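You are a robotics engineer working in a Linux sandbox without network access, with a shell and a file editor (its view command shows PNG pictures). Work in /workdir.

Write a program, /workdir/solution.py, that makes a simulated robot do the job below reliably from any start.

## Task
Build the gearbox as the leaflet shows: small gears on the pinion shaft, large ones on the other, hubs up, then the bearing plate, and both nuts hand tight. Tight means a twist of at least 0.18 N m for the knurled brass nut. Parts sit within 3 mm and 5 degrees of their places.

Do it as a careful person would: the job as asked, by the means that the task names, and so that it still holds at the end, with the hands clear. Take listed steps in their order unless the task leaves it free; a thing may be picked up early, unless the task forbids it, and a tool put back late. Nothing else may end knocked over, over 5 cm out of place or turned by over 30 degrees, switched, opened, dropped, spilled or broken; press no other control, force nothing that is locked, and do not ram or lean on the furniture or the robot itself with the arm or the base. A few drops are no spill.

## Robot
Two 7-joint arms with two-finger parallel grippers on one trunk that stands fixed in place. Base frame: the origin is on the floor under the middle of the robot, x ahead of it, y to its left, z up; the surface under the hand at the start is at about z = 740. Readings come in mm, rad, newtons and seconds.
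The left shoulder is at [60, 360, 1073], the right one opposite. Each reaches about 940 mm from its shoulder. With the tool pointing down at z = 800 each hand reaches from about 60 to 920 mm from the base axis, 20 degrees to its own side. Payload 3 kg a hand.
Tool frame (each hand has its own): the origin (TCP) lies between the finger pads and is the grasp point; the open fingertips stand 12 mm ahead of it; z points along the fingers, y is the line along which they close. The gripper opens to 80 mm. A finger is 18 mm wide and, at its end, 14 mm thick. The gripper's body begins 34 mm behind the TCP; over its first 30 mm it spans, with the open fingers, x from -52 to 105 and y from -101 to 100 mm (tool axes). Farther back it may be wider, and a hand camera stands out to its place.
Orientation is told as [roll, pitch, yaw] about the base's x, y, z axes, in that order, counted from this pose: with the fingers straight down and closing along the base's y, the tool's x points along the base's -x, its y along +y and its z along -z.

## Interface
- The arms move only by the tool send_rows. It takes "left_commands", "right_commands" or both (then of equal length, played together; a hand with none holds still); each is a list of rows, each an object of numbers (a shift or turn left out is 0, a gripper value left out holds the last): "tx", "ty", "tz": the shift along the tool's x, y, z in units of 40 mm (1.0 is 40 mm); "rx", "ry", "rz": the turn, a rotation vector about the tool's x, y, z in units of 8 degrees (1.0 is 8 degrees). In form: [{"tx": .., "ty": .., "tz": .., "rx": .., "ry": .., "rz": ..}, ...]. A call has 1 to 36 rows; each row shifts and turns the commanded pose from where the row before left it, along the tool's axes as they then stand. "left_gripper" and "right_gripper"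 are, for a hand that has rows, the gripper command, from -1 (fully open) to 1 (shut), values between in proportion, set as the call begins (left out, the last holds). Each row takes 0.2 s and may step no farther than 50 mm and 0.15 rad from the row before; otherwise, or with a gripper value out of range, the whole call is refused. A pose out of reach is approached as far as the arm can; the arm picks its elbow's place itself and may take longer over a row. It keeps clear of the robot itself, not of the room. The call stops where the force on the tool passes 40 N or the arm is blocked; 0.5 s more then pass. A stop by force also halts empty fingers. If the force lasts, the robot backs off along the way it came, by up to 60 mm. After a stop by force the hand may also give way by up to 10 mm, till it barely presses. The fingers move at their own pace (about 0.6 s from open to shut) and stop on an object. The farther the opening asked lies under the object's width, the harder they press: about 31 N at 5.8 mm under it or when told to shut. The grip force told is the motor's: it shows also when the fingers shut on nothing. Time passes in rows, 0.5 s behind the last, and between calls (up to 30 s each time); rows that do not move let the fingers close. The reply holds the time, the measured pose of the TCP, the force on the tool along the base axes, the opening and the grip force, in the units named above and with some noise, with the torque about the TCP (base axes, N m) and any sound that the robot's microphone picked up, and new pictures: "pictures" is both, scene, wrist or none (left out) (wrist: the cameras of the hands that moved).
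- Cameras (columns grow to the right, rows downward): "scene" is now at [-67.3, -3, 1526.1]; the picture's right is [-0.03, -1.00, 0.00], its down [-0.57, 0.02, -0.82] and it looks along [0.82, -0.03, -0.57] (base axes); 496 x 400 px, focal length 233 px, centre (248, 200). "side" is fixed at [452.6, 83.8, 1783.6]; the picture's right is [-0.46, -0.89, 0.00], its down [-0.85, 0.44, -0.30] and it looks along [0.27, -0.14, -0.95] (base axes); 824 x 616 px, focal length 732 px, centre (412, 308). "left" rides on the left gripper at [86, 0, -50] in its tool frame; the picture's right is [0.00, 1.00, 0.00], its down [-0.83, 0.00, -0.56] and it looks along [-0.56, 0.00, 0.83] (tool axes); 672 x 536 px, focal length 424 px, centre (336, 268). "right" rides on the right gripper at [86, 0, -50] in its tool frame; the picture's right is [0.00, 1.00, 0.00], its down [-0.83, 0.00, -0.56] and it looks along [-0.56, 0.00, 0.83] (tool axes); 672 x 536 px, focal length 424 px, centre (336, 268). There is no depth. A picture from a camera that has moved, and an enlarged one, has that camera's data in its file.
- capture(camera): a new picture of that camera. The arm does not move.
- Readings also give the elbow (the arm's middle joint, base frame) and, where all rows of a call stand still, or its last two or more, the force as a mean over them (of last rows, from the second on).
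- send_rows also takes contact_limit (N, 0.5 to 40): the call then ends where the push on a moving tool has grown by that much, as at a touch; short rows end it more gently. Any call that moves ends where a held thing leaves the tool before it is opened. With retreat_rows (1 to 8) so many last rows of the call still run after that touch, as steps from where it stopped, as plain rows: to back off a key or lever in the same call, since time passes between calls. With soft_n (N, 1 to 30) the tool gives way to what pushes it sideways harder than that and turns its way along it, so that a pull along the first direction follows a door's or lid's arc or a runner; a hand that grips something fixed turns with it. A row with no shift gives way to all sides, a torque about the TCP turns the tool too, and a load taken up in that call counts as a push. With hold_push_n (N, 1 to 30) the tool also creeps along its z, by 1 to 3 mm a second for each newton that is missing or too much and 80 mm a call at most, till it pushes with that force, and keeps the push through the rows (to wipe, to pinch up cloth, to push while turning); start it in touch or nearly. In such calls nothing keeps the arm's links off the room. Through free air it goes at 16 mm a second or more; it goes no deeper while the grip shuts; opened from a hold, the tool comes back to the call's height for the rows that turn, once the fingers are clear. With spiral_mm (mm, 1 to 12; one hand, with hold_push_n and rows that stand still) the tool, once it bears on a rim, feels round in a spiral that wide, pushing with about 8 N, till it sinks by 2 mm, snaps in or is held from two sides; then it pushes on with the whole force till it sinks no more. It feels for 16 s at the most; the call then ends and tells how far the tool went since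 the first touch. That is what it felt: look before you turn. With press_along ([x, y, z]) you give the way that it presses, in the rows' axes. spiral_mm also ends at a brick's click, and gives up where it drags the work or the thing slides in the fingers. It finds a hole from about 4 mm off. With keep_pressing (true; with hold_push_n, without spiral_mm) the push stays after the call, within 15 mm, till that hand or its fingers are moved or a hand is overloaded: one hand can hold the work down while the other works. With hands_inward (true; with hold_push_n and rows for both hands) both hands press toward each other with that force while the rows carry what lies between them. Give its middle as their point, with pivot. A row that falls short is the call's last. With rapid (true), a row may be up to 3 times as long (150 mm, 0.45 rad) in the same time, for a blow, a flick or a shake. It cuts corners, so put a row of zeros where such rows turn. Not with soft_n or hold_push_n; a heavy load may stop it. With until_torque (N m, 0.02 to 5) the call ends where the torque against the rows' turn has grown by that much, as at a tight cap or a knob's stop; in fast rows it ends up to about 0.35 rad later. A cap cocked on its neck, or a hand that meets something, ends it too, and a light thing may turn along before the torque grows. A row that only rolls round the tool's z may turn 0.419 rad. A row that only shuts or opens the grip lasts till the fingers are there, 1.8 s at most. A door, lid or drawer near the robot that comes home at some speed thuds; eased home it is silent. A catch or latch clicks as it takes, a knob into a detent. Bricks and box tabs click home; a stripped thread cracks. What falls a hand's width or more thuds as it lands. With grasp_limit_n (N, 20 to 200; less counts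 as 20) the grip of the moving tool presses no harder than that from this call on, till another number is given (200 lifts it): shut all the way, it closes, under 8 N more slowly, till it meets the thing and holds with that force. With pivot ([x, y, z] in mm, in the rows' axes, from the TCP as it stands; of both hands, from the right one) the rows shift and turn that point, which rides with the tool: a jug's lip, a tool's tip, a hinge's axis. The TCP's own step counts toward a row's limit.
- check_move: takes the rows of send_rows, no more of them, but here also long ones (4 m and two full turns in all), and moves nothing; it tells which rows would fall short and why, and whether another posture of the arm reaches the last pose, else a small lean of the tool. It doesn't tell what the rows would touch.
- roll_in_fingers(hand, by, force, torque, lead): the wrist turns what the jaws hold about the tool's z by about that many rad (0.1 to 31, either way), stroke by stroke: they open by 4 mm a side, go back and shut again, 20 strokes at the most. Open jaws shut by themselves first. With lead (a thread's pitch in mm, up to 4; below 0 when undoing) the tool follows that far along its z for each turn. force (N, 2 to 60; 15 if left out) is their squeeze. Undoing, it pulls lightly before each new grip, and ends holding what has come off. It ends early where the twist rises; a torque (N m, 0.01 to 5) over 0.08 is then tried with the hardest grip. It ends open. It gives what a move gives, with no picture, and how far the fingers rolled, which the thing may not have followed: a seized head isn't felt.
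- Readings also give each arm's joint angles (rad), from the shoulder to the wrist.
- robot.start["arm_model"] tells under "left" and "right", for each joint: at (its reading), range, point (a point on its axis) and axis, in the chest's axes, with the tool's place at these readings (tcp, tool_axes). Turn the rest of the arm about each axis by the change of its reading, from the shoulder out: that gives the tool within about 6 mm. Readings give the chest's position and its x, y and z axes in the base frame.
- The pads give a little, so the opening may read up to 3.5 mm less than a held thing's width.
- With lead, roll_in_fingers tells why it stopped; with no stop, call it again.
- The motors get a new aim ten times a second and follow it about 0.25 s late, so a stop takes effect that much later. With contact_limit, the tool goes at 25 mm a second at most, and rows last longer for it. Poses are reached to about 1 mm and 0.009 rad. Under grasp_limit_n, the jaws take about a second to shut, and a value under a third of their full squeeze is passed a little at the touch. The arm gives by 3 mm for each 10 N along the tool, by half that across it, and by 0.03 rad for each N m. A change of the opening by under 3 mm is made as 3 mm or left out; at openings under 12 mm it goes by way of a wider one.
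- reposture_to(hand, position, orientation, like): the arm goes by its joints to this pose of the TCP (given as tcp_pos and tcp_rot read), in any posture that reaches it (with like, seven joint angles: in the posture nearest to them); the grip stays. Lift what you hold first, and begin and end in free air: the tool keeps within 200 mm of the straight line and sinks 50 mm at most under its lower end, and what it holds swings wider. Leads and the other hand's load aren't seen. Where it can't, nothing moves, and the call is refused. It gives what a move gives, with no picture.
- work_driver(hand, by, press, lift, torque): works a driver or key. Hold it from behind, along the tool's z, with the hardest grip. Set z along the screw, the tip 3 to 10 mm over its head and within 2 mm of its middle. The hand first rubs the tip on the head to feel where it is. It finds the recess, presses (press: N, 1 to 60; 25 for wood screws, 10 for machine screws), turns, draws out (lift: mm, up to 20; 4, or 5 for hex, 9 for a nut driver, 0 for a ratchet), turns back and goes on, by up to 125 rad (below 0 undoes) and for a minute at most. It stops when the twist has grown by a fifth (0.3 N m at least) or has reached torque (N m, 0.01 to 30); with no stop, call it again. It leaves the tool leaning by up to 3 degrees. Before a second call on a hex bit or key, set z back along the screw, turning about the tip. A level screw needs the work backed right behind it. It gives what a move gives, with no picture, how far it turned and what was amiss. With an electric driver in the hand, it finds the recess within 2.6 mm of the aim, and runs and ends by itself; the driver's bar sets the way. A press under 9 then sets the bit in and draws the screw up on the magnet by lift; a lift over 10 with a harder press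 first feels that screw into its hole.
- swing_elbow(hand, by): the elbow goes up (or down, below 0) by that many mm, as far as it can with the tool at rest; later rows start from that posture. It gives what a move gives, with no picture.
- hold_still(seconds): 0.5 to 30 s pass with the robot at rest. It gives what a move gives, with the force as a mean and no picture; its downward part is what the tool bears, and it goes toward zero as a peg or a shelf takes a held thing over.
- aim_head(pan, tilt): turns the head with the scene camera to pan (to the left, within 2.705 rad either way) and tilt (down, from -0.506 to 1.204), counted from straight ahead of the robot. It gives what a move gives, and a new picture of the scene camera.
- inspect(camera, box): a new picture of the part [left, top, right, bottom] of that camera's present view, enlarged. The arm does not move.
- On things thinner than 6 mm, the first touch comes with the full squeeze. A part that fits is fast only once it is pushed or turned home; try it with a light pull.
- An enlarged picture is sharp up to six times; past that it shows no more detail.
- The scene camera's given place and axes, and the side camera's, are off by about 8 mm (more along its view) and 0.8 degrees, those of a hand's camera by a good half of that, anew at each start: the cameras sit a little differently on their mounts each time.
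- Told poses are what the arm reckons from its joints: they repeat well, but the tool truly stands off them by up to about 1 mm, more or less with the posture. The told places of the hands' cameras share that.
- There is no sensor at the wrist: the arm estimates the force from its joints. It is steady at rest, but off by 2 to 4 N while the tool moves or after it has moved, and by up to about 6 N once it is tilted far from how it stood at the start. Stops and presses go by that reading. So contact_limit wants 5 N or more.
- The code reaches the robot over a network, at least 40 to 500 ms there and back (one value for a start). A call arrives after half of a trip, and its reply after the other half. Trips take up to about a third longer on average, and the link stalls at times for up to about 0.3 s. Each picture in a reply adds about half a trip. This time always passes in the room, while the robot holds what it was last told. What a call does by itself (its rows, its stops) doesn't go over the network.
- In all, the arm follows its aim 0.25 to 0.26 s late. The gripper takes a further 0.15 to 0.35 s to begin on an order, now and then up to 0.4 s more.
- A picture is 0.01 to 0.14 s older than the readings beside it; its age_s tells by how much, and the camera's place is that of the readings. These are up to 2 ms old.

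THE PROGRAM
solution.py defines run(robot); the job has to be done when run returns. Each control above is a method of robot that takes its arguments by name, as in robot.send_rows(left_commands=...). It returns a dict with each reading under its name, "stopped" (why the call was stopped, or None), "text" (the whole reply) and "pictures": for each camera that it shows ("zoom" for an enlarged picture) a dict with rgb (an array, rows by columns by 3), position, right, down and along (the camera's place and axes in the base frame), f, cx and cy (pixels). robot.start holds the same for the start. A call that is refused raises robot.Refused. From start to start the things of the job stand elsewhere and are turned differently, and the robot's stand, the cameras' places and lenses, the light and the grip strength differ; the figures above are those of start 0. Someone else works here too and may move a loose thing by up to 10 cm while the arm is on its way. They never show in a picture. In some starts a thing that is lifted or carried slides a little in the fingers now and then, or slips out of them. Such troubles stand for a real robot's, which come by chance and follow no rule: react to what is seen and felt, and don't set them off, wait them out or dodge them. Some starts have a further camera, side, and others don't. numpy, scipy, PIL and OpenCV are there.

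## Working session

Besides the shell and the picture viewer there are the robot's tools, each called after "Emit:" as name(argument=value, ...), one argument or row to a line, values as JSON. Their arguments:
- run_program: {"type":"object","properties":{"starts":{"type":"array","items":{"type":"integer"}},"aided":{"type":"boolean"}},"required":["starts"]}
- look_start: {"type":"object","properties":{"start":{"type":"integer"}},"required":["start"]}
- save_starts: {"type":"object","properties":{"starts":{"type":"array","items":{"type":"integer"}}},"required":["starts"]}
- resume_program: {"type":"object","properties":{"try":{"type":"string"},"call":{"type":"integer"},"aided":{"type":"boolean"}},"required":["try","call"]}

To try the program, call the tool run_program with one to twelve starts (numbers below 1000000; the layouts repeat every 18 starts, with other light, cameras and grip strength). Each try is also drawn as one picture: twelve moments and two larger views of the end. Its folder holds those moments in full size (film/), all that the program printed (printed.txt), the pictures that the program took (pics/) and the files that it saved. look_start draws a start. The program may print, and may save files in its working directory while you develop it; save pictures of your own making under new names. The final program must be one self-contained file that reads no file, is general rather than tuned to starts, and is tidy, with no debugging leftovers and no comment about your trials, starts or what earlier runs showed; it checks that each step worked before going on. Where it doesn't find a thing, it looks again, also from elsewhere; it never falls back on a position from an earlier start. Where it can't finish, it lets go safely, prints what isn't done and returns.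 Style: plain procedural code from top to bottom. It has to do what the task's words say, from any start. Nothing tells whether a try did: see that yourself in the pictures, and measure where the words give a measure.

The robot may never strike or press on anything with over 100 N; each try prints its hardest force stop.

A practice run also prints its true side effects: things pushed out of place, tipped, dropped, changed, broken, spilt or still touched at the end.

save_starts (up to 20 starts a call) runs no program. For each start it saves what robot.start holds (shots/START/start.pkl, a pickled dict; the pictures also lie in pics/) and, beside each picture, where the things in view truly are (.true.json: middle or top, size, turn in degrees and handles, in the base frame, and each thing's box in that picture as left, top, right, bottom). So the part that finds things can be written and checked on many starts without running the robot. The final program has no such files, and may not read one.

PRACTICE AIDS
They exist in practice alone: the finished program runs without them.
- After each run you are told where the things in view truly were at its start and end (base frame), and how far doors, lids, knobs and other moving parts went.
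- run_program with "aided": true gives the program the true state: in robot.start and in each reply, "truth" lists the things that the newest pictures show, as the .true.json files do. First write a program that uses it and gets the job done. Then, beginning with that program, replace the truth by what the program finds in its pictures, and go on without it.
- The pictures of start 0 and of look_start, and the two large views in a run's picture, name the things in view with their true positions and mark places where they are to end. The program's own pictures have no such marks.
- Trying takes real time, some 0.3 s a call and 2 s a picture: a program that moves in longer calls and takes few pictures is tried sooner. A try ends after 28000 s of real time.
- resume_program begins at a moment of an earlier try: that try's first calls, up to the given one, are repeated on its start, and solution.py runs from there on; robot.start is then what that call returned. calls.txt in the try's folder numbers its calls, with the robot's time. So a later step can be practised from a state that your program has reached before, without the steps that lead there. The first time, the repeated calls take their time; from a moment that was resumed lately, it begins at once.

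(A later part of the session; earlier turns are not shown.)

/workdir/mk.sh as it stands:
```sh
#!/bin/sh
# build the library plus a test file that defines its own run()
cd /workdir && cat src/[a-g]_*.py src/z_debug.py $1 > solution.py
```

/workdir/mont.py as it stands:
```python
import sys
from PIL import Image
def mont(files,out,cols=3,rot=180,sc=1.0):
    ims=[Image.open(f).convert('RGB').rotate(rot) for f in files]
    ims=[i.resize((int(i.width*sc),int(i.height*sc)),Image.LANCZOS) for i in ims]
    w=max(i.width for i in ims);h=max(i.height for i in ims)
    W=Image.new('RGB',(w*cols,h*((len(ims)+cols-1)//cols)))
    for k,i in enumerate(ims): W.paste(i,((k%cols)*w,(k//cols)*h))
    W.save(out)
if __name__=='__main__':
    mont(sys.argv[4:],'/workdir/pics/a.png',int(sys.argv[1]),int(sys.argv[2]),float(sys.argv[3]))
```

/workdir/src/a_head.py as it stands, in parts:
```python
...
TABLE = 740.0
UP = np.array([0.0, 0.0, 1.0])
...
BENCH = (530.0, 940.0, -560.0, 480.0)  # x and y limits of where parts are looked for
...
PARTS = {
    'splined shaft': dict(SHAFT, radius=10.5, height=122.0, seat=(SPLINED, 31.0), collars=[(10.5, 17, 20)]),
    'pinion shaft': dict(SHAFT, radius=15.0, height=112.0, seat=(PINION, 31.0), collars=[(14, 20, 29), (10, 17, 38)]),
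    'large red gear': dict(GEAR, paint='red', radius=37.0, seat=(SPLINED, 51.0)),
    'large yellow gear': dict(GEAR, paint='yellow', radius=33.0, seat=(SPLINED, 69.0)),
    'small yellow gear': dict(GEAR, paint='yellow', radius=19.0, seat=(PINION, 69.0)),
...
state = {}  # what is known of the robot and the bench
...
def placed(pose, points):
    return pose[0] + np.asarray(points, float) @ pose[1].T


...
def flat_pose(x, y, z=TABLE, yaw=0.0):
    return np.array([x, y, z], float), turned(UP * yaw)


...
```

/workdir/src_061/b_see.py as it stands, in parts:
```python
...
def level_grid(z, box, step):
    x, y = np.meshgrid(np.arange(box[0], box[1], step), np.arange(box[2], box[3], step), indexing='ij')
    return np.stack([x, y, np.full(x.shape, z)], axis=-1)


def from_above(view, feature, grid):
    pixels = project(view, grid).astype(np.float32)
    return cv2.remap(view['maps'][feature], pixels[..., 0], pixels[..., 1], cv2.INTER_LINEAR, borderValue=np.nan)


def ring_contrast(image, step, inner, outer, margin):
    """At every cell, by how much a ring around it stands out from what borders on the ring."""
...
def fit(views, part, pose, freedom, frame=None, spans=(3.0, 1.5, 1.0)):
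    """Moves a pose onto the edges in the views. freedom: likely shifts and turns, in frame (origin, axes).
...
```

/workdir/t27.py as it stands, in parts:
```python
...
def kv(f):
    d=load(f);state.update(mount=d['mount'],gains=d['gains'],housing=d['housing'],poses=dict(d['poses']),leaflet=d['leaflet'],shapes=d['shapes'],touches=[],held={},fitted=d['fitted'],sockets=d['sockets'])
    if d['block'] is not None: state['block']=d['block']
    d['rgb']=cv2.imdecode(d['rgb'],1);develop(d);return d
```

```bash
cd /workdir && for i in 0 1 2 3 4 5; do echo == $i; grep -E "DROP|FAILED|examine|drag|LOST|STOP|touch|make room|width" runs/065_start$i/log.txt | grep -v "torque asked"| sed 's/\.00* / /g; s/\.00*)/)/g' | cut -c1-130 | head -24; done
```

```text
== 0
88 #51 DROP first nut [604.8 115.1 835.7] (((606 117 747) 0) ((895 175 747) 0))
112 #65 DROP first nut [682.2 -16 921.9] (((575 -42 747) 0) ((895 175 747) 0))
135 #79 DROP first nut [609 -62.5 923.2] (((638 -82 758) 20) ((895 175 747) 0))
138 #81 make room first nut bearing plate
192 #105 make room first nut bearing plate
247 #129 make room first nut bearing plate
290 #147 make room first nut bearing plate
332 #165 make room first nut bearing plate
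375 #183 make room first nut bearing plate
416 #199 FAILED the first nut could not be taken
470 #225 DROP second nut [651.5 116.9 922.7] (((617 -24 758) 15) ((628 183 747) 180))
472 #227 make room second nut bearing plate
514 #245 make room second nut bearing plate
556 #263 make room second nut bearing plate
605 #282 make room second nut bearing plate
651 #301 make room second nut bearing plate
694 #319 make room second nut bearing plate
733 #335 FAILED the second nut could not be taken
== 1
109 #51 DROP first nut [580.2 -34.7 922.3] (((606 -50 747) 0) ((773 150 747) 0))
129 #60    STOP send_rows stopped in row 3 (right hand): the held thing left the tool; the commanded pose is now the measured one 
130 #62 LOST first nut [605.5 -50.8 779.6] ((knurled brass  (606 -50 747) 0) (knurled brass  (773 150 747) 0))
158 #76 DROP first nut [605 -51 888.6] (((606 -51 747) 0) ((773 150 747) 0))
185 #90 DROP first nut [664.9 -87.3 922.7] (((665 -88 747) 0) ((773 150 747) 0))
249 #117 DROP first nut [615.1 -102.2 922.6] (((628 -102 757) 0) ((773 150 747) 0))
253 #119 make room first nut bearing plate
299 #137 make room first nut bearing plate
342 #153 make room first nut bearing plate
384 #169 make room first nut bearing plate
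439 #189 make room first nut bearing plate
475 #200    STOP send_rows stopped in row 1 (left hand): the held thing left the tool; the commanded pose is now the measured one 
475 #201 LOST bearing plate [602.5 38.9 781.5] ((bearing plate (604 38 746) 0))
521 #219 examine first nut [548.2 4.49 750.0] True (((548 3 753) 5 90) ((773 150 747) 13 0))
521 #219 make room first nut bearing plate
549 #232 FAILED the first nut could not be taken
615 #258 DROP second nut [588.1 1.10 854.6] (((545 27 747) 180) ((590 3 747) 0))
640 #267 examine second nut [544 22.5 750.0] False (((545 27 747) -6 180) ((590 3 747) 13 0))
728 #303 FAILED the second nut is not to be found
== 2
146 #66 DROP first nut [706.5 -46.3 923.0] (((663 96 747) 0) ((719 -33 781) 47))
150 #68 drag first nut None
182 #70 drag first nut None
215 #72 drag first nut None
247 #74 drag first nut None
280 #76 drag first nut None
312 #78 drag first nut None
344 #80 drag first nut None
418 #100 drag first nut None
451 #102 drag first nut None
483 #104 drag first nut None
520 #108 drag first nut None
552 #110 drag first nut None
552 #110 FAILED the first nut could not be taken
605 #121 DROP second nut [663.8 95.9 836.6] (((663 97 747) 0) ((719 -33 781) 47))
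691 #158 drag second nut None
802 #195 drag second nut None
839 #199 drag second nut None
871 #201 drag second nut None
984 #238 FAILED the second nut is not to be found
== 3
89 #51 DROP first nut [625.1 101.7 922.3] (((637 80 747) 0) ((706 267 747) 0))
112 #65 DROP first nut [638.2 80 854.0] (((638 81 747) 0) ((706 267 747) 0))
132 #79 DROP first nut [639.2 79.4 887.2] (((639 81 747) 0) ((706 267 747) 0))
153 #93 DROP first nut [649.1 62.8 922.6] (((667 31 747) 0) ((706 267 747) 0))
211 #122 DROP first nut [651.4 3.10 923.5] (((662 -10 747) 0) ((706 267 747) 0))
283 #164 DROP second nut [663.2 104.3 923.6] (((640 20 747) 0) ((667 100 747) 0))
305 #177 DROP second nut [677.4 86.3 923.1] (((640 20 747) 0) ((598 98 747) 180))
386 #217 DROP second nut [642.7 93.2 922.3] (((640 20 747) 0) ((-140 482 13) 90))
455 #254 FAILED the second nut is not to be found
== 4
91 #53 DROP first nut [679.3 125.1 871.6] (((679 125 747) 0) ((792 191 747) 0))
110 #66 DROP first nut [678.3 125.1 888.5] (((680 126 747) 0) ((792 191 747) 0))
130 #79 DROP first nut [679.8 124.5 887.3] (((680 125 747) 0) ((792 191 747) 0))
151 #92 DROP first nut [685.8 106.8 924.0] (((582 46 747) 180) ((792 191 747) 0))
226 #132 DROP first nut [631.6 -167.5 854.7] (((630 -168 747) 0) ((792 191 747) 0))
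318 #181 DROP second nut [641.6 129.9 870.8] (((629 -171 747) 0) ((640 130 747) 0))
339 #195 DROP second nut [640.6 129.4 921.9] (((629 -171 747) 0) ((665 104 747) 0))
362 #208 DROP second nut [675.6 91 921.8] (((629 -171 747) 0) ((617 193 747) 0))
385 #222 DROP second nut [617.1 193.4 852.6] (((629 -171 747) 0) ((617 194 747) 0))
406 #236 DROP second nut [618.1 194.7 922.5] (((629 -171 747) 0) ((635 170 747) 0))
== 5
95 #51 DROP first nut [651.9 50.7 870.4] (((652 51 747) 0) ((731 281 747) 0))
202 #114 DROP first nut [693.2 -25.3 921.8] (((617 -29 747) 0) ((731 281 747) 0))
260 #141 DROP first nut [659.9 -40.1 922.6] (((669 -51 747) 0) ((731 281 747) 0))
284 #155 DROP first nut [670.4 -50.5 836.5] (((669 -51 747) 0) ((731 281 747) 0))
307 #169 DROP first nut [669.5 -52.1 905.3] (((669 -52 747) 0) ((731 281 747) 0))
382 #211 DROP second nut [630.2 90.1 921.3] (((629 -130 747) 0) ((653 74 747) 0))
402 #221    STOP send_rows stopped in row 7 (right hand): the held thing left the tool; the commanded pose is now the measured one
423 #234 DROP second nut [653 74.6 871.0] (((629 -130 747) 0) ((653 75 747) 0))
443 #247 DROP second nut [653.5 75.2 852.9] (((629 -130 747) 0) ((654 76 747) 0))
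465 #260 DROP second nut [653.6 75.4 922.5] (((629 -130 747) 0) ((605 124 747) 0))
```

```bash
cd /workdir/runs/061_start122/pics && f=$(ls *_right.png | tail -1) && echo $f && python /workdir/mont.py 1 180 1.3 $f
```

```text
377_right.png
```

View /workdir/pics/a.png

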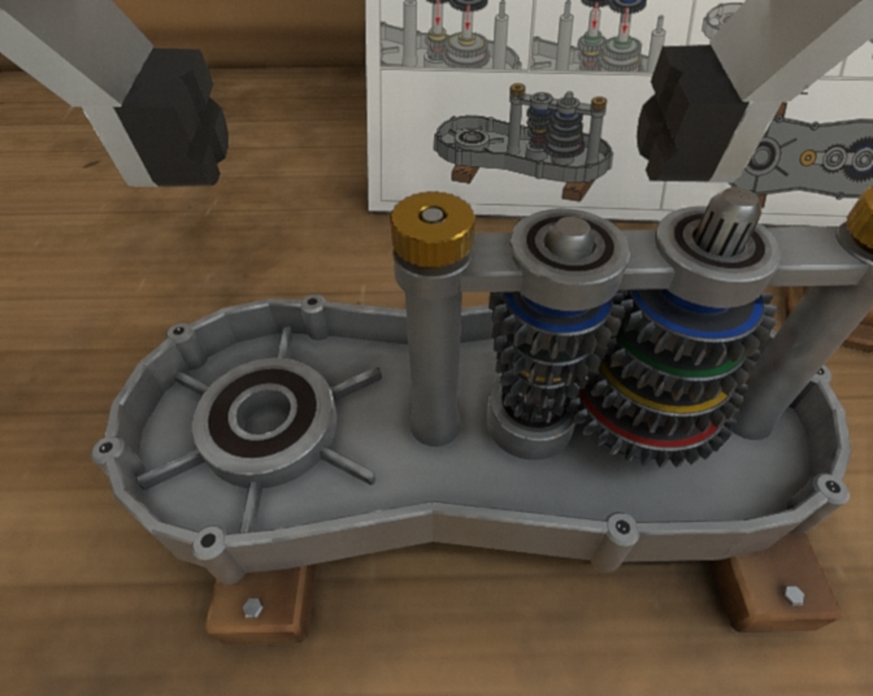

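```bash
cd /workdir && sed -i "s/^_NAMES = .*/_NAMES = ['large red gear', 'small yellow gear', 'small green gear', 'bearing plate']/; s/^_COUNT = .*/_COUNT = 3/" x9.py && sh mk.sh x9.py
```

```text
(no output)
```

Emit:
run_program(
  starts=[6,7,8,9,10,11],
  aided=true,
)

```text
start 6: the program ran to its end; ended at 522 s after 311 calls; force stops 0; side effects: gb red large was dropped, not set down; gb green small was dropped, not set down; gb yellow small was dropped, not set down; gb plate was dropped, not set down; picture: runs/066_start6/film.png
truly, at the start (base frame, mm): pinion shaft middle [848.0, -262.0, 804.0], turned -88.0 degrees; splined shaft middle [851.0, -332.0, 809.0], turned -88.0 degrees; large red marked gear middle [610.0, -239.0, 749.0], turned -86.0 degrees; large yellow marked gear middle [740.0, 202.0, 749.0], turned -95.0 degrees; small yellow marked gear middle [710.0, -437.0, 749.0], turned 88.0 degrees; large green marked gear middle [715.0, -208.0, 749.0], turned -137.0 degrees; small green marked gear middle [653.0, 92.0, 749.0], turned 99.0 degrees; large blue marked gear middle [729.0, -348.0, 749.0], turned -137.0 degrees; small blue marked gear middle [592.0, 286.0, 749.0], turned 168.0 degrees; bearing plate middle [581.0, -60.0, 746.0], turned -74.0 degrees; knurled brass nut middle [672.0, 162.0, 747.0], turned 16.0 degrees; knurled brass nut middle [842.0, 118.0, 747.0], turned 8.0 degrees; shaft block middle [849.0, -297.0, 752.0], turned -88.0 degrees
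truly, at the end (base frame, mm): pinion shaft middle [848.0, -262.0, 804.0], turned -88.0 degrees; splined shaft middle [851.0, -332.0, 809.0], turned -88.0 degrees; large red marked gear middle [571.0, 130.0, 749.0], turned 178.0 degrees; large yellow marked gear middle [740.0, 202.0, 749.0], turned -95.0 degrees; small yellow marked gear middle [620.0, 13.0, 749.0], turned 32.0 degrees; large green marked gear middle [715.0, -208.0, 749.0], turned -137.0 degrees; small green marked gear middle [631.0, -189.0, 749.0], turned -137.0 degrees; large blue marked gear middle [729.0, -348.0, 749.0], turned -137.0 degrees; small blue marked gear middle [592.0, 286.0, 749.0], turned 168.0 degrees; bearing plate middle [585.0, -41.0, 746.0], turned -76.0 degrees; knurled brass nut middle [672.0, 162.0, 747.0], turned 16.0 degrees; knurled brass nut middle [842.0, 118.0, 747.0], turned 8.0 degrees; shaft block middle [849.0, -297.0, 752.0], turned -88.0 degrees

start 7: the program ran to its end; ended at 772 s after 364 calls; force stops 0; side effects: gb red large was dropped, not set down; gb green small was dropped, not set down; gb yellow small was dropped, not set down; gb plate was dropped, not set down; picture: runs/066_start7/film.png
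truly, at the start (base frame, mm): pinion shaft middle [844.0, -318.0, 804.0], turned -78.0 degrees; splined shaft middle [859.0, -386.0, 809.0], turned -78.0 degrees; large red marked gear middle [621.0, -278.0, 749.0], turned -81.0 degrees; large yellow marked gear middle [700.0, 175.0, 749.0], turned -91.0 degrees; small yellow marked gear middle [611.0, -364.0, 749.0], turned 130.0 degrees; large green marked gear middle [738.0, -245.0, 749.0], turned -118.0 degrees; small green marked gear middle [609.0, 217.0, 749.0], turned 101.0 degrees; large blue marked gear middle [736.0, -395.0, 749.0], turned -142.0 degrees; small blue marked gear middle [724.0, 280.0, 749.0], turned 141.0 degrees; bearing plate middle [615.0, -134.0, 746.0], turned -59.0 degrees; knurled brass nut middle [640.0, 29.0, 747.0], turned 19.0 degrees; knurled brass nut middle [794.0, 275.0, 747.0], turned -27.0 degrees
truly, at the end (base frame, mm): pinion shaft middle [844.0, -318.0, 804.0], turned -78.0 degrees; splined shaft middle [859.0, -386.0, 809.0], turned -78.0 degrees; large red marked gear middle [621.0, -269.0, 749.0], turned -69.0 degrees; large yellow marked gear middle [700.0, 175.0, 749.0], turned -91.0 degrees; small yellow marked gear middle [571.0, -200.0, 749.0], turned -172.0 degrees; large green marked gear middle [738.0, -245.0, 749.0], turned -118.0 degrees; small green marked gear middle [700.0, 58.0, 801.0], turned 176.0 degrees; large blue marked gear middle [736.0, -395.0, 749.0], turned -142.0 degrees; small blue marked gear middle [724.0, 280.0, 749.0], turned 141.0 degrees; bearing plate middle [645.0, -100.0, 759.0], turned -124.0 degrees; knurled brass nut middle [640.0, 29.0, 747.0], turned 19.0 degrees; knurled brass nut middle [794.0, 275.0, 747.0], turned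 -27.0 degrees; leaflet middle [1001.0, 26.0, 873.0], turned -78.0 degrees
the small green gear is not to be found
the bearing plate is not to be found

start 8: the program ran to its end; ended at 708 s after 336 calls; force stops 0; side effects: gb yellow small on the floor; gb plate was dropped, not set down; gb yellow small was dropped, not set down; gb green small was dropped, not set down; gb red large was dropped, not set down; picture: runs/066_start8/film.png
truly, at the start (base frame, mm): pinion shaft middle [841.0, -244.0, 804.0], turned -95.0 degrees; splined shaft middle [835.0, -314.0, 809.0], turned -95.0 degrees; large red marked gear middle [622.0, -242.0, 749.0], turned -53.0 degrees; large yellow marked gear middle [706.0, 182.0, 749.0], turned -89.0 degrees; small yellow marked gear middle [623.0, -345.0, 749.0], turned 112.0 degrees; large green marked gear middle [735.0, -238.0, 749.0], turned -161.0 degrees; small green marked gear middle [602.0, 210.0, 749.0], turned 136.0 degrees; large blue marked gear middle [725.0, -377.0, 749.0], turned -157.0 degrees; small blue marked gear middle [716.0, 302.0, 749.0], turned 157.0 degrees; bearing plate middle [573.0, -37.0, 746.0], turned -81.0 degrees; knurled brass nut middle [688.0, 13.0, 747.0], turned 21.0 degrees; knurled brass nut middle [778.0, 220.0, 747.0], turned -13.0 degrees; shaft block middle [838.0, -279.0, 752.0], turned -95.0 degrees
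truly, at the end (base frame, mm): pinion shaft middle [841.0, -244.0, 804.0], turned -95.0 degrees; splined shaft middle [835.0, -314.0, 809.0], turned -95.0 degrees; large red marked gear middle [640.0, -220.0, 749.0], turned -40.0 degrees; large yellow marked gear middle [706.0, 182.0, 749.0], turned -89.0 degrees; large green marked gear middle [735.0, -238.0, 749.0], turned -161.0 degrees; small green marked gear middle [702.0, 48.0, 801.0], turned -163.0 degrees; large blue marked gear middle [725.0, -377.0, 749.0], turned -157.0 degrees; small blue marked gear middle [716.0, 302.0, 749.0], turned 157.0 degrees; bearing plate middle [588.0, 28.0, 746.0], turned -114.0 degrees; knurled brass nut middle [725.0, -4.0, 747.0], turned 73.0 degrees; knurled brass nut middle [778.0, 220.0, 747.0], turned -13.0 degrees; shaft block middle [838.0, -279.0, 752.0], turned -95.0 degrees
the small yellow gear is not to be found
the small green gear is not to be found

start 9: the program ran to its end; ended at 502 s after 304 calls; force stops 0; side effects: gb red large was dropped, not set down; gb yellow small was dropped, not set down; gb green small was dropped, not set down; picture: runs/066_start9/film.png
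truly, at the start (base frame, mm): pinion shaft middle [842.0, -288.0, 804.0], turned -88.0 degrees; splined shaft middle [845.0, -358.0, 809.0], turned -88.0 degrees; large red marked gear middle [609.0, -250.0, 749.0], turned -81.0 degrees; large yellow marked gear middle [690.0, 167.0, 749.0], turned -79.0 degrees; small yellow marked gear middle [635.0, -360.0, 749.0], turned 101.0 degrees; large green marked gear middle [737.0, -238.0, 749.0], turned -157.0 degrees; small green marked gear middle [573.0, 165.0, 749.0], turned 125.0 degrees; large blue marked gear middle [746.0, -359.0, 749.0], turned -163.0 degrees; small blue marked gear middle [641.0, 259.0, 749.0], turned 159.0 degrees; bearing plate middle [591.0, -54.0, 746.0], turned -78.0 degrees; knurled brass nut middle [596.0, 73.0, 747.0], turned -28.0 degrees; knurled brass nut middle [831.0, 201.0, 747.0], turned -6.0 degrees
truly, at the end (base frame, mm): pinion shaft middle [842.0, -288.0, 804.0], turned -88.0 degrees; splined shaft middle [845.0, -358.0, 809.0], turned -88.0 degrees; large red marked gear middle [640.0, -220.0, 749.0], turned -57.0 degrees; large yellow marked gear middle [690.0, 167.0, 749.0], turned -79.0 degrees; small yellow marked gear middle [660.0, -311.0, 749.0], turned 111.0 degrees; large green marked gear middle [737.0, -238.0, 749.0], turned -157.0 degrees; small green marked gear middle [570.0, -280.0, 749.0], turned 175.0 degrees; large blue marked gear middle [746.0, -359.0, 749.0], turned -163.0 degrees; small blue marked gear middle [641.0, 259.0, 749.0], turned 159.0 degrees; bearing plate middle [576.0, -31.0, 746.0], turned -76.0 degrees; knurled brass nut middle [596.0, 73.0, 747.0], turned -28.0 degrees; knurled brass nut middle [831.0, 201.0, 747.0], turned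 -6.0 degrees; shaft block middle [844.0, -323.0, 752.0], turned -88.0 degrees

start 10: the program ran to its end; ended at 702 s after 389 calls; force stops 0; side effects: gb green small on the floor; gb plate was dropped, not set down; gb green small was dropped, not set down; gb yellow small was dropped, not set down; gb red large was dropped, not set down; picture: runs/066_start10/film.png
truly, at the start (base frame, mm): pinion shaft middle [836.0, -325.0, 804.0], turned -89.0 degrees; splined shaft middle [838.0, -395.0, 809.0], turned -89.0 degrees; large red marked gear middle [608.0, -238.0, 749.0], turned -37.0 degrees; large yellow marked gear middle [728.0, 193.0, 749.0], turned -105.0 degrees; small yellow marked gear middle [579.0, -403.0, 749.0], turned 89.0 degrees; large green marked gear middle [773.0, -217.0, 749.0], turned -156.0 degrees; small green marked gear middle [627.0, 219.0, 749.0], turned 133.0 degrees; large blue marked gear middle [705.0, -372.0, 749.0], turned -160.0 degrees; small blue marked gear middle [652.0, 300.0, 749.0], turned 164.0 degrees; bearing plate middle [649.0, -64.0, 746.0], turned -93.0 degrees; knurled brass nut middle [554.0, -9.0, 747.0], turned 10.0 degrees; knurled brass nut middle [870.0, 242.0, 747.0], turned 36.0 degrees
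truly, at the end (base frame, mm): pinion shaft middle [836.0, -325.0, 804.0], turned -89.0 degrees; splined shaft middle [838.0, -395.0, 809.0], turned -89.0 degrees; large red marked gear middle [630.0, -221.0, 749.0], turned -30.0 degrees; large yellow marked gear middle [728.0, 193.0, 749.0], turned -105.0 degrees; small yellow marked gear middle [671.0, -213.0, 755.0], turned 84.0 degrees; large green marked gear middle [773.0, -217.0, 749.0], turned -156.0 degrees; small green marked gear middle [1274.0, 488.0, 9.0], turned -21.0 degrees; large blue marked gear middle [705.0, -372.0, 749.0], turned -160.0 degrees; small blue marked gear middle [652.0, 300.0, 749.0], turned 164.0 degrees; bearing plate middle [581.0, -101.0, 746.0], turned -92.0 degrees; knurled brass nut middle [553.0, -10.0, 747.0], turned 11.0 degrees; knurled brass nut middle [870.0, 242.0, 747.0], turned 36.0 degrees; shaft block middle [837.0, -360.0, 752.0], turned -89.0 degrees
the small yellow gear is not to be found
the small green gear is not to be found

start 11: the program ran to its end; ended at 692 s after 374 calls; force stops 0; side effects: gb yellow small was dropped, not set down; gb green small was dropped, not set down; gb plate was dropped, not set down; gb red large was dropped, not set down; picture: runs/066_start11/film.png
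truly, at the start (base frame, mm): pinion shaft middle [849.0, -276.0, 804.0], turned -90.0 degrees; splined shaft middle [849.0, -346.0, 809.0], turned -90.0 degrees; large red marked gear middle [617.0, -253.0, 749.0], turned -100.0 degrees; large yellow marked gear middle [722.0, 174.0, 749.0], turned -132.0 degrees; small yellow marked gear middle [621.0, -345.0, 749.0], turned 95.0 degrees; large green marked gear middle [737.0, -249.0, 749.0], turned -152.0 degrees; small green marked gear middle [598.0, 200.0, 749.0], turned 152.0 degrees; large blue marked gear middle [741.0, -362.0, 749.0], turned -165.0 degrees; small blue marked gear middle [662.0, 291.0, 749.0], turned -177.0 degrees; bearing plate middle [627.0, -106.0, 746.0], turned -115.0 degrees; knurled brass nut middle [621.0, 137.0, 747.0], turned 21.0 degrees; knurled brass nut middle [866.0, 121.0, 747.0], turned 30.0 degrees
truly, at the end (base frame, mm): pinion shaft middle [849.0, -276.0, 804.0], turned -90.0 degrees; splined shaft middle [849.0, -346.0, 809.0], turned -90.0 degrees; large red marked gear middle [641.0, -240.0, 749.0], turned -94.0 degrees; large yellow marked gear middle [722.0, 174.0, 749.0], turned -132.0 degrees; small yellow marked gear middle [740.0, -122.0, 784.0], turned 116.0 degrees; large green marked gear middle [737.0, -249.0, 749.0], turned -152.0 degrees; small green marked gear middle [580.0, 190.0, 749.0], turned 158.0 degrees; large blue marked gear middle [741.0, -362.0, 749.0], turned -165.0 degrees; small blue marked gear middle [662.0, 291.0, 749.0], turned -177.0 degrees; bearing plate middle [595.0, -1.0, 746.0], turned -106.0 degrees; knurled brass nut middle [620.0, 137.0, 747.0], turned 21.0 degrees; knurled brass nut middle [866.0, 121.0, 747.0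], turned 30.0 degrees; shaft block middle [849.0, -311.0, 752.0], turned -90.0 degrees
the small yellow gear is not to be found
```

```bash
cd /workdir && for i in 6 7 8 9 10 11; do echo == $i; grep -E "DROP|FAILED|examine|drag|LOST|STOP|touch|make room|width" runs/066_start$i/log.txt | grep -v "torque asked"| sed 's/\.00* / /g; s/\.00*)/)/g' | cut -c1-110 | head -24; done
```

```text
== 6
91 #51 DROP large red gear [650.5 -201.1 933.5] (((592 -184 749) 180))
171 #91 DROP large red gear [700.2 2.40 934.3] (((661 -1 749) 0))
194 #105 DROP large red gear [660.4 -1.30 897.8] (((657 1 749) 0))
238 #132 DROP small yellow gear [719.8 -360 924.6] (((692 -262 749) 180))
316 #172 DROP small yellow gear [630.8 18.80 866.3] (((632 19 749) 0))
336 #186 DROP small yellow gear [630.4 18.60 904.9] (((634 19 749) 0))
376 #213 DROP small green gear [685 48.7 923.4] (((631 51 749) 0))
397 #227 DROP small green gear [644.2 39.8 924.4] (((667 23 749) 0))
418 #241 DROP small green gear [666.7 22.4 865.7] (((666 23 749) 0))
460 #268 DROP bearing plate [580.3 -54.6 872.5] (((582 -60 746) 0))
480 #282 DROP bearing plate [580.6 -55.2 907.8] (((582 -61 746) 0))
501 #296 DROP bearing plate [580.6 -55.8 908.6] (((595 -62 746) 0))
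== 7
104 #51 DROP large red gear [620.4 -276.9 862.6] (((619 -277 749) 0))
129 #65 DROP large red gear [618.7 -276.7 933.3] (((639 -252 749) 0))
154 #79 DROP large red gear [638.1 -251.7 881.0] (((639 -252 749) 0))
203 #109 DROP small yellow gear [560.1 -400.8 885.3] (((558 -402 749) 0))
229 #123 DROP small yellow gear [567.7 -383.9 923.6] (((580 -351 749) 0))
256 #137 DROP small yellow gear [668.9 -198 923.1] (((556 -250 749) 0))
335 #179 DROP small green gear [578.7 187.4 866.2] (((581 190 749) 0))
361 #193 DROP small green gear [639.9 113.1 923.4] (((672 111 749) 0))
386 #206 DROP small green gear [700.7 58.6 924.1] (((700 58 801) 0))
458 #235 examine small green gear [919.7 219.3 750.0] False (((700 58 801) 176 0))
481 #243 examine small green gear [678.8 11.06 750.0] False (((700 58 801) 176 0))
508 #255 FAILED the small green gear is not to be found
571 #283 DROP bearing plate [625.1 -102 926.0] (((645 -100 759) 90))
589 #291 examine bearing plate [645.4 -95.3 750.0] False (((645 -100 759) -124 90))
612 #298 examine bearing plate [686.4 106.6 750.0] False (((645 -100 759) -124 90))
633 #307 examine bearing plate [664.1 -73.2 750.0] False (((645 -100 759) -124 90))
649 #313 examine bearing plate [687 -40.2 750.0] False (((645 -100 759) -124 90))
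697 #333 examine bearing plate [606.7 -155.9 750.0] False (((645 -100 759) -124 90))
727 #344 examine bearing plate [917.4 219.2 750.0] False (((645 -100 759) -124 90))
747 #352 examine bearing plate [678.8 10.60 750.0] False (((645 -100 759) -124 90))
771 #364 FAILED the bearing plate is not to be found
== 8
103 #51 DROP large red gear [620.6 -242.4 915.8] (((627 -241 749) 0))
128 #65 DROP large red gear [626.8 -240.7 862.4] (((625 -241 749) 0))
154 #79 DROP large red gear [637.7 -227.1 934.0] (((662 -199 749) 0))
214 #113 DROP small yellow gear [550 -289.4 846.8] (((550 -289 749) 0))
242 #127 DROP small yellow gear [660.5 -160.7 922.8] (((1304 -35 9) 180))
292 #148 examine small yellow gear [929.6 35.3 750.0] False ()
352 #172 FAILED the small yellow gear is not to be found
381 #185 DROP small green gear [651.1 130.1 923.2] (((662 112 749) 0))
409 #199 DROP small green gear [702.4 48.2 923.1] (((702 48 801) 0))
433 #208 examine small green gear [927.3 35.5 750.0] False (((702 48 801) -163 0))
512 #239 examine small green gear [682.9 -12.34 750.0] False (((702 48 801) -163 0))
546 #252 FAILED the small green gear is not to be found
573 #265 DROP bearing plate [572 -32.7 838.3] (((574 -38 746) 0))
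599 #279 DROP bearing plate [629.1 -45.1 925.5] (((647 -54 746) 0))
681 #321 DROP bearing plate [599.6 13.10 891.0] (((598 9 746) 0))
== 9
92 #51 DROP large red gear [609 -250.2 880.7] (((609 -251 749) 0))
114 #65 DROP large red gear [622.2 -236.8 934.4] (((649 -210 749) 0))
137 #79 DROP large red gear [673.1 -184 932.9] (((669 -199 749) 0))
176 #106 DROP small yellow gear [634.1 -360.4 866.3] (((632 -360 749) 0))
197 #120 DROP small yellow gear [631.6 -359 884.5] (((634 -359 749) 0))
219 #134 DROP small yellow gear [648.7 -322.1 924.3] (((658 -300 749) 0))
259 #161 DROP small green gear [572.4 165.4 866.3] (((572 166 749) 0))
281 #175 DROP small green gear [609.8 124.3 924.3] (((631 101 749) 0))
304 #189 DROP small green gear [670.8 58.4 922.6] (((606 -11 754) 140))
320 #197 examine small green gear [610.5 -8.71 750.0] True (((606 -11 754) 133 140))
439 #261 DROP bearing plate [586.8 -50.5 855.4] (((589 -54 746) 0))
460 #275 DROP bearing plate [585.6 -50 855.9] (((586 -55 746) 0))
480 #289 DROP bearing plate [584.3 -51 836.5] (((586 -56 746) 0))
== 10
94 #51 DROP large red gear [608 -236.5 916.1] (((599 -238 749) 0))
116 #65 DROP large red gear [600 -237.8 933.0] (((628 -214 749) 0))
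138 #79 DROP large red gear [626.3 -214.4 845.1] (((626 -215 749) 0))
181 #106 DROP small yellow gear [579.6 -403.3 865.5] (((580 -404 749) 0))
203 #120 DROP small yellow gear [579.9 -403.1 885.9] (((580 -404 749) 0))
238 #141 DROP small yellow gear [686.1 -187.8 922.5] (((671 -213 755) 22))
364 #201 FAILED the small yellow gear is not to be found
410 #227 DROP small green gear [638.9 114.4 923.1] (((599 90 749) 180))
492 #267 DROP small green gear [680.2 59.2 924.1] (((1274 488 9) 0))
567 #304 FAILED the small green gear is not to be found
616 #333 DROP bearing plate [610.6 -93.2 925.0] (((635 -93 746) 0))
658 #360 DROP bearing plate [590.8 -96.1 873.0] (((590 -101 746) 0))
680 #374 DROP bearing plate [590.4 -96.3 873.3] (((590 -101 746) 0))
== 11
91 #51 DROP large red gear [616.2 -253.2 916.7] (((619 -253 749) 0))
113 #65 DROP large red gear [658.1 -209.6 933.2] (((675 -220 749) 0))
136 #79 DROP large red gear [674.2 -219.8 880.0] (((675 -220 749) 0))
178 #106 DROP small yellow gear [703.2 -167.5 922.9] (((740 -122 784) 140))
254 #143 FAILED the small yellow gear is not to be found
279 #156 DROP small green gear [630.1 151.1 924.0] (((644 156 756) 22))
423 #210 examine small green gear [644.1 155.5 750.0] True (((644 156 756) 161 22))
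470 #236 DROP small green gear [584.9 186.7 885.0] (((585 189 749) 0))
492 #250 DROP small green gear [584.9 189.6 903.7] (((588 187 749) 0))
532 #273    STOP send_rows stopped in row 3 (left hand): the held thing left the tool; the commanded pose is n
532 #275 LOST bearing plate [627.2 -100.6 781.4] ((bearing plate (629 -107 746) 0))
578 #303 DROP bearing plate [589.6 -78 925.5] (((602 -80 746) 0))
630 #332 DROP bearing plate [645.4 -61 926.6] (((644 -64 746) 0))
670 #359 DROP bearing plate [596.5 -27.5 908.8] (((595 -32 746) 0))
```

```bash
cd /workdir && cat t27.py | head -30; cat off.py | head -30; ls runs/066_start7/*search* runs/066_start10/*search* | tr '\n' ' '
```

```text
import sys
exec(open('/workdir/off.py').read())
for f in ('d_move','e_survey','f_hold','g_fit'): exec(open(f'/workdir/src/{f}.py').read())
log=lambda *a:None
def kv(f):
    d=load(f);state.update(mount=d['mount'],gains=d['gains'],housing=d['housing'],poses=dict(d['poses']),leaflet=d['leaflet'],shapes=d['shapes'],touches=[],held={},fitted=d['fitted'],sockets=d['sockets'])
    if d['block'] is not None: state['block']=d['block']
    d['rgb']=cv2.imdecode(d['rgb'],1);develop(d);return d
import pickle,glob,numpy as np,time
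for f in ('a_head','b_see'): exec(open(f'/workdir/src/{f}.py').read())
import os
if os.path.exists('/workdir/src/c_find.py'): exec(open('/workdir/src/c_find.py').read())
from PIL import Image
def load(f): return pickle.load(open(f,'rb'))
state["shapes"]=dict(PARTS)
cal=load('/workdir/cal.pkl')
STARTS=(1,2,3,4,5,6,7,13)
def use(s):
    state['mount']={h:cal[s,h][0] for h in SIDE};state['gains']={h:(cal[s,h][3].mean()/cal[s,h][3]).astype(np.float32) for h in SIDE}
    state['housing']=flat_pose(760,-94.2,740,np.pi/2)
def vw(f):
    p=load(f);v=make_view(p,p['hand'],p['tcp'],p['w']);v['truth']={t['name'].replace(' marked',''):t for t in p['truth']};return v
def kv(f):
    d=load(f);state.update(mount=d['mount'],gains=d['gains'],housing=d['housing']);d['rgb']=cv2.imdecode(d['rgb'],1);develop(d);return d
def overlay(v,part,pose,half=110,sc=2,span=1.5,centre=None):
    c=project(v,placed(pose,[0,0,part.get('height',0)/2]) if centre is None else centre)
    M=np.array([[-sc,0,sc*(half+c[0])],[0,-sc,sc*(half+c[1])]],float)
    im=cv2.warpAffine(v['rgb'],M,(2*half*sc,2*half*sc),flags=cv2.INTER_CUBIC)
    P,N,m=seen_edges(v,part,pose,span)
    for p,n,e in zip(P,N,m):
        a=M@np.r_[project(v,p),1];cv2.circle(im,tuple(a.round().astype(int)),1,(0,255,255),-1)
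        if np.isfinite(e): b=M@np.r_[project(v,p-n*e),1];cv2.circle(im,tuple(b.round().astype(int)),1,(255,0,255),-1)
    return im
def sheet(ims,cols):
    ims=ims+[ims[0]*0]*(-len(ims)%cols)
    Image.fromarray(np.vstack([np.hstack(ims[i:i+cols]) for i in range(0,len(ims),cols)])).save('/workdir/pics/a.png')
runs/066_start10/v0143_search.pkl runs/066_start10/v0145_search.pkl runs/066_start10/v0147_search.pkl runs/066_start10/v0149_search.pkl runs/066_start10/v0151_search.pkl runs/066_start10/v0153_search.pkl runs/066_start10/v0155_search.pkl runs/066_start10/v0157_search.pkl runs/066_start10/v0159_search.pkl runs/066_start10/v0166_search.pkl runs/066_start10/v0168_search.pkl runs/066_start10/v0170_search.pkl runs/066_start10/v0172_search.pkl runs/066_start10/v0174_search.pkl runs/066_start10/v0176_search.pkl runs/066_start10/v0178_search.pkl runs/066_start10/v0180_search.pkl runs/066_start10/v0182_search.pkl runs/066_start10/v0184_search.pkl runs/066_start10/v0187_search.pkl runs/066_start10/v0189_search.pkl runs/066_start10/v0191_search.pkl runs/066_start10/v0193_search.pkl runs/066_start10/v0195_search.pkl runs/066_start10/v0197_search.pkl runs/066_start10/v0199_search.pkl runs/066_start10/v0201_search.pkl runs/066_start10/v0269_search.pkl runs/066_start10/v0271_search.pkl runs/066_start10/v0273_search.pkl runs/066_start10/v0275_search.pkl runs/066_start10/v0277_search.pkl runs/066_start10/v0279_search.pkl runs/066_start10/v0281_search.pkl runs/066_start10/v0283_search.pkl runs/066_start10/v0285_search.pkl runs/066_start10/v0287_search.pkl runs/066_start10/v0290_search.pkl runs/066_start10/v0292_search.pkl runs/066_start10/v0294_search.pkl runs/066_start10/v0296_search.pkl runs/066_start10/v0298_search.pkl runs/066_start10/v0300_search.pkl runs/066_start10/v0302_search.pkl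 runs/066_start10/v0304_search.pkl runs/066_start7/v0208_search.pkl runs/066_start7/v0210_search.pkl runs/066_start7/v0212_search.pkl runs/066_start7/v0214_search.pkl runs/066_start7/v0216_search.pkl runs/066_start7/v0218_search.pkl runs/066_start7/v0220_search.pkl runs/066_start7/v0222_search.pkl runs/066_start7/v0224_search.pkl runs/066_start7/v0226_search.pkl runs/066_start7/v0235_search.pkl runs/066_start7/v0243_search.pkl runs/066_start7/v0245_search.pkl runs/066_start7/v0247_search.pkl runs/066_start7/v0249_search.pkl runs/066_start7/v0251_search.pkl runs/066_start7/v0253_search.pkl runs/066_start7/v0255_search.pkl runs/066_start7/v0298_search.pkl runs/066_start7/v0313_search.pkl runs/066_start7/v0315_search.pkl runs/066_start7/v0317_search.pkl runs/066_start7/v0319_search.pkl runs/066_start7/v0321_search.pkl runs/066_start7/v0323_search.pkl runs/066_start7/v0325_search.pkl runs/066_start7/v0333_search.pkl runs/066_start7/v0335_search.pkl runs/066_start7/v0344_search.pkl runs/066_start7/v0352_search.pkl runs/066_start7/v0354_search.pkl runs/066_start7/v0356_search.pkl runs/066_start7/v0358_search.pkl runs/066_start7/v0360_search.pkl runs/066_start7/v0362_search.pkl runs/066_start7/v0364_search.pkl 
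```

```bash
cd /workdir && cat > t32.py <<'E'
exec(open('/workdir/t27.py').read())
import re
np.set_printoptions(precision=2,suppress=True)
CASES=[('066_start7',207,256,'small green gear',(700,58,801)),('066_start8',200,253,'small green gear',(702,48,801)),
('066_start10',142,202,'small yellow gear',(671,-213,755)),('060_start4',103,170,'large red gear',(707,-10,801)),
('060_start6',86,140,'large red gear',(614,-56,757)),('060_start7',258,312,'small green gear',(727,-28,788)),
('066_start11',157,209,'small green gear',(644,156,756)),('066_start10',268,305,'small green gear',None),('060_start5',353,410,'small blue gear',None),
('059_start3',224,240,'small green gear',(755,-46,884))]
def hub_contrast(view, paint, grid, step):
    return ring_contrast(np.minimum(from_above(view, paint, grid), 0.4), step, 9.1, 12.0, 2.5)
def spot_hub(views, part, box, step):
    rings = []
    for z in np.arange(TABLE + 20, TABLE + 80, 3 * step):
        grid = level_grid(z, box, step)
        contrast = sum(hub_contrast(view, part['paint'], grid, step).clip(0) for view in views)
        for pose in state['poses'].values():
            contrast[np.linalg.norm(grid[..., :2] - pose[0][:2], axis=-1) < 18] = 0
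        rings.append((contrast.max(), grid.reshape(-1, 3)[contrast.argmax()]))
    return max(rings, key=lambda ring: ring[0])
if __name__=='__main__':
  for run,a,b,name,true in CASES:
    fs=[f for f in sorted(glob.glob(f'/workdir/runs/{run}/v*_search.pkl')) if a<=int(f.split('/v')[-1][:4])<=b]
    views=[kv(f) for f in fs]
    t=time.time();score,spot=spot_hub(views,PARTS[name],BENCH,1.5)
    near=sorted(views,key=lambda v:-np.nan_to_num(hub_contrast(v,PARTS[name]['paint'],level_grid(spot[2],(spot[0]-30,spot[0]+30,spot[1]-30,spot[1]+30),1.0),1.0)[27:34,27:34].max()))[:3]
    pose,agree=fit(near,PARTS[name],flat_pose(*(spot-18*UP)),(3,3,3,.2,.2,1e-5),spans=(4,3,2,1.5,1))
    print(run,len(views),name,true,'%.2f'%score,spot,'fit',placed(pose,9*UP),np.degrees(np.arccos(pose[1][2,2])).round(),'%.2f'%agree,'%.0fs'%(time.time()-t))
E
python t32.py
```

```text
066_start7 18 small green gear (700, 58, 801) 1.92 [699.5  59.5 809.5] fit [699.17  58.26 801.29] 0.0 0.91 8s
066_start8 18 small green gear (702, 48, 801) 2.34 [702.5  49.  809.5] fit [701.82  48.95 800.46] 0.0 0.91 9s
066_start10 27 small yellow gear (671, -213, 755) 2.33 [ 674. -212.  760.] fit [ 671.26 -213.1   753.73] 22.0 0.93 12s
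060_start4 17 large red gear (707, -10, 801) 1.45 [707.   -9.5 809.5] fit [707.23  -9.69 800.85] 0.0 0.97 8s
060_start6 18 large red gear (614, -56, 757) 1.26 [617.  -54.5 764.5] fit [614.19 -56.43 756.36] 14.0 0.80 9s
060_start7 18 small green gear (727, -28, 788) 1.04 [723.5 -26.  791.5] fit [726.14 -28.23 787.85] 28.0 0.98 9sTraceback (most recent call last):
  File "/workdir/t32.py", line 24, in <module>
    t=time.time();score,spot=spot_hub(views,PARTS[name],BENCH,1.5)
                             ~~~~~~~~^^^^^^^^^^^^^^^^^^^^^^^^^^^^^
  File "/workdir/t32.py", line 17, in spot_hub
    contrast[np.linalg.norm(grid[..., :2] - pose[0][:2], axis=-1) < 18] = 0
    ~~~~~~~~^^^^^^^^^^^^^^^^^^^^^^^^^^^^^^^^^^^^^^^^^^^^^^^^^^^^^^^^^^^
TypeError: 'int' object does not support item assignment
```

```bash
cd /workdir && ls && wc -l src/*.py && cat clean.py && cat t32.py
```

```text
best_027.py
build.sh
cal.pkl
cal0.py
cal1.py
cal2.py
cand_061.py
clean.py
d0.npy
ev.sh
geo.py
h18.py
holds.py
hv.py
lib0.py
lib1.py
list_truth.py
mk.sh
mkres.py
mont.py
off.py
pics
pk2png.py
prof0.py
prof1.py
prof2.py
rp.py
runs
shots
solution.py
src
src_014
src_019
src_027
src_052
src_056
src_061
start0
sub.py
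t1.py
t10.py
t11.py
t12.py
t13.py
t14.py
t15.py
t16.py
t17.py
t18.py
t19.py
t2.py
t20.py
t21.py
t22.py
t23.py
t24.py
t25.py
t26.py
t27.py
t28.py
t29.py
t3.py
t30.py
t31.py
t32.py
t4.py
t5.py
t6.py
t7.py
t8.py
t9.py
x0.py
x1.py
x2.py
x3.py
x4.py
x5.py
x6.py
x7.py
x8.py
x9.py
xr.py
  101 src/a_head.py
  217 src/b_see.py
  287 src/c_find.py
  252 src/d_move.py
  152 src/e_survey.py
  402 src/f_hold.py
  211 src/g_fit.py
   48 src/z_debug.py
 1670 total
# builds the final file: the sources without their debugging lines
import glob,ast,re
out=[]
for f in sorted(glob.glob('/workdir/src/[a-g]_*.py')):
    out+=[l for l in open(f).read().rstrip('\n').split('\n') if not re.match(r'\s*(log|keep)\(',l)]
s='\n'.join(out)+'\n'
ast.parse(s)
assert 'truth' not in s and 'keep(' not in s
open('/workdir/solution.py','w').write(s)
print(len(out),'lines; longest',max(map(len,out)))
exec(open('/workdir/t27.py').read())
import re
np.set_printoptions(precision=2,suppress=True)
CASES=[('066_start7',207,256,'small green gear',(700,58,801)),('066_start8',200,253,'small green gear',(702,48,801)),
('066_start10',142,202,'small yellow gear',(671,-213,755)),('060_start4',103,170,'large red gear',(707,-10,801)),
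('060_start6',86,140,'large red gear',(614,-56,757)),('060_start7',258,312,'small green gear',(727,-28,788)),
('066_start11',157,209,'small green gear',(644,156,756)),('066_start10',268,305,'small green gear',None),('060_start5',353,410,'small blue gear',None),
('059_start3',224,240,'small green gear',(755,-46,884))]
def hub_contrast(view, paint, grid, step):
    return ring_contrast(np.minimum(from_above(view, paint, grid), 0.4), step, 9.1, 12.0, 2.5)
def spot_hub(views, part, box, step):
    rings = []
    for z in np.arange(TABLE + 20, TABLE + 80, 3 * step):
        grid = level_grid(z, box, step)
        contrast = sum(hub_contrast(view, part['paint'], grid, step).clip(0) for view in views)
        for pose in state['poses'].values():
            contrast[np.linalg.norm(grid[..., :2] - pose[0][:2], axis=-1) < 18] = 0
        rings.append((contrast.max(), grid.reshape(-1, 3)[contrast.argmax()]))
    return max(rings, key=lambda ring: ring[0])
if __name__=='__main__':
  for run,a,b,name,true in CASES:
    fs=[f for f in sorted(glob.glob(f'/workdir/runs/{run}/v*_search.pkl')) if a<=int(f.split('/v')[-1][:4])<=b]
    views=[kv(f) for f in fs]
    t=time.time();score,spot=spot_hub(views,PARTS[name],BENCH,1.5)
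    near=sorted(views,key=lambda v:-np.nan_to_num(hub_contrast(v,PARTS[name]['paint'],level_grid(spot[2],(spot[0]-30,spot[0]+30,spot[1]-30,spot[1]+30),1.0),1.0)[27:34,27:34].max()))[:3]
    pose,agree=fit(near,PARTS[name],flat_pose(*(spot-18*UP)),(3,3,3,.2,.2,1e-5),spans=(4,3,2,1.5,1))
    print(run,len(views),name,true,'%.2f'%score,spot,'fit',placed(pose,9*UP),np.degrees(np.arccos(pose[1][2,2])).round(),'%.2f'%agree,'%.0fs'%(time.time()-t))
```

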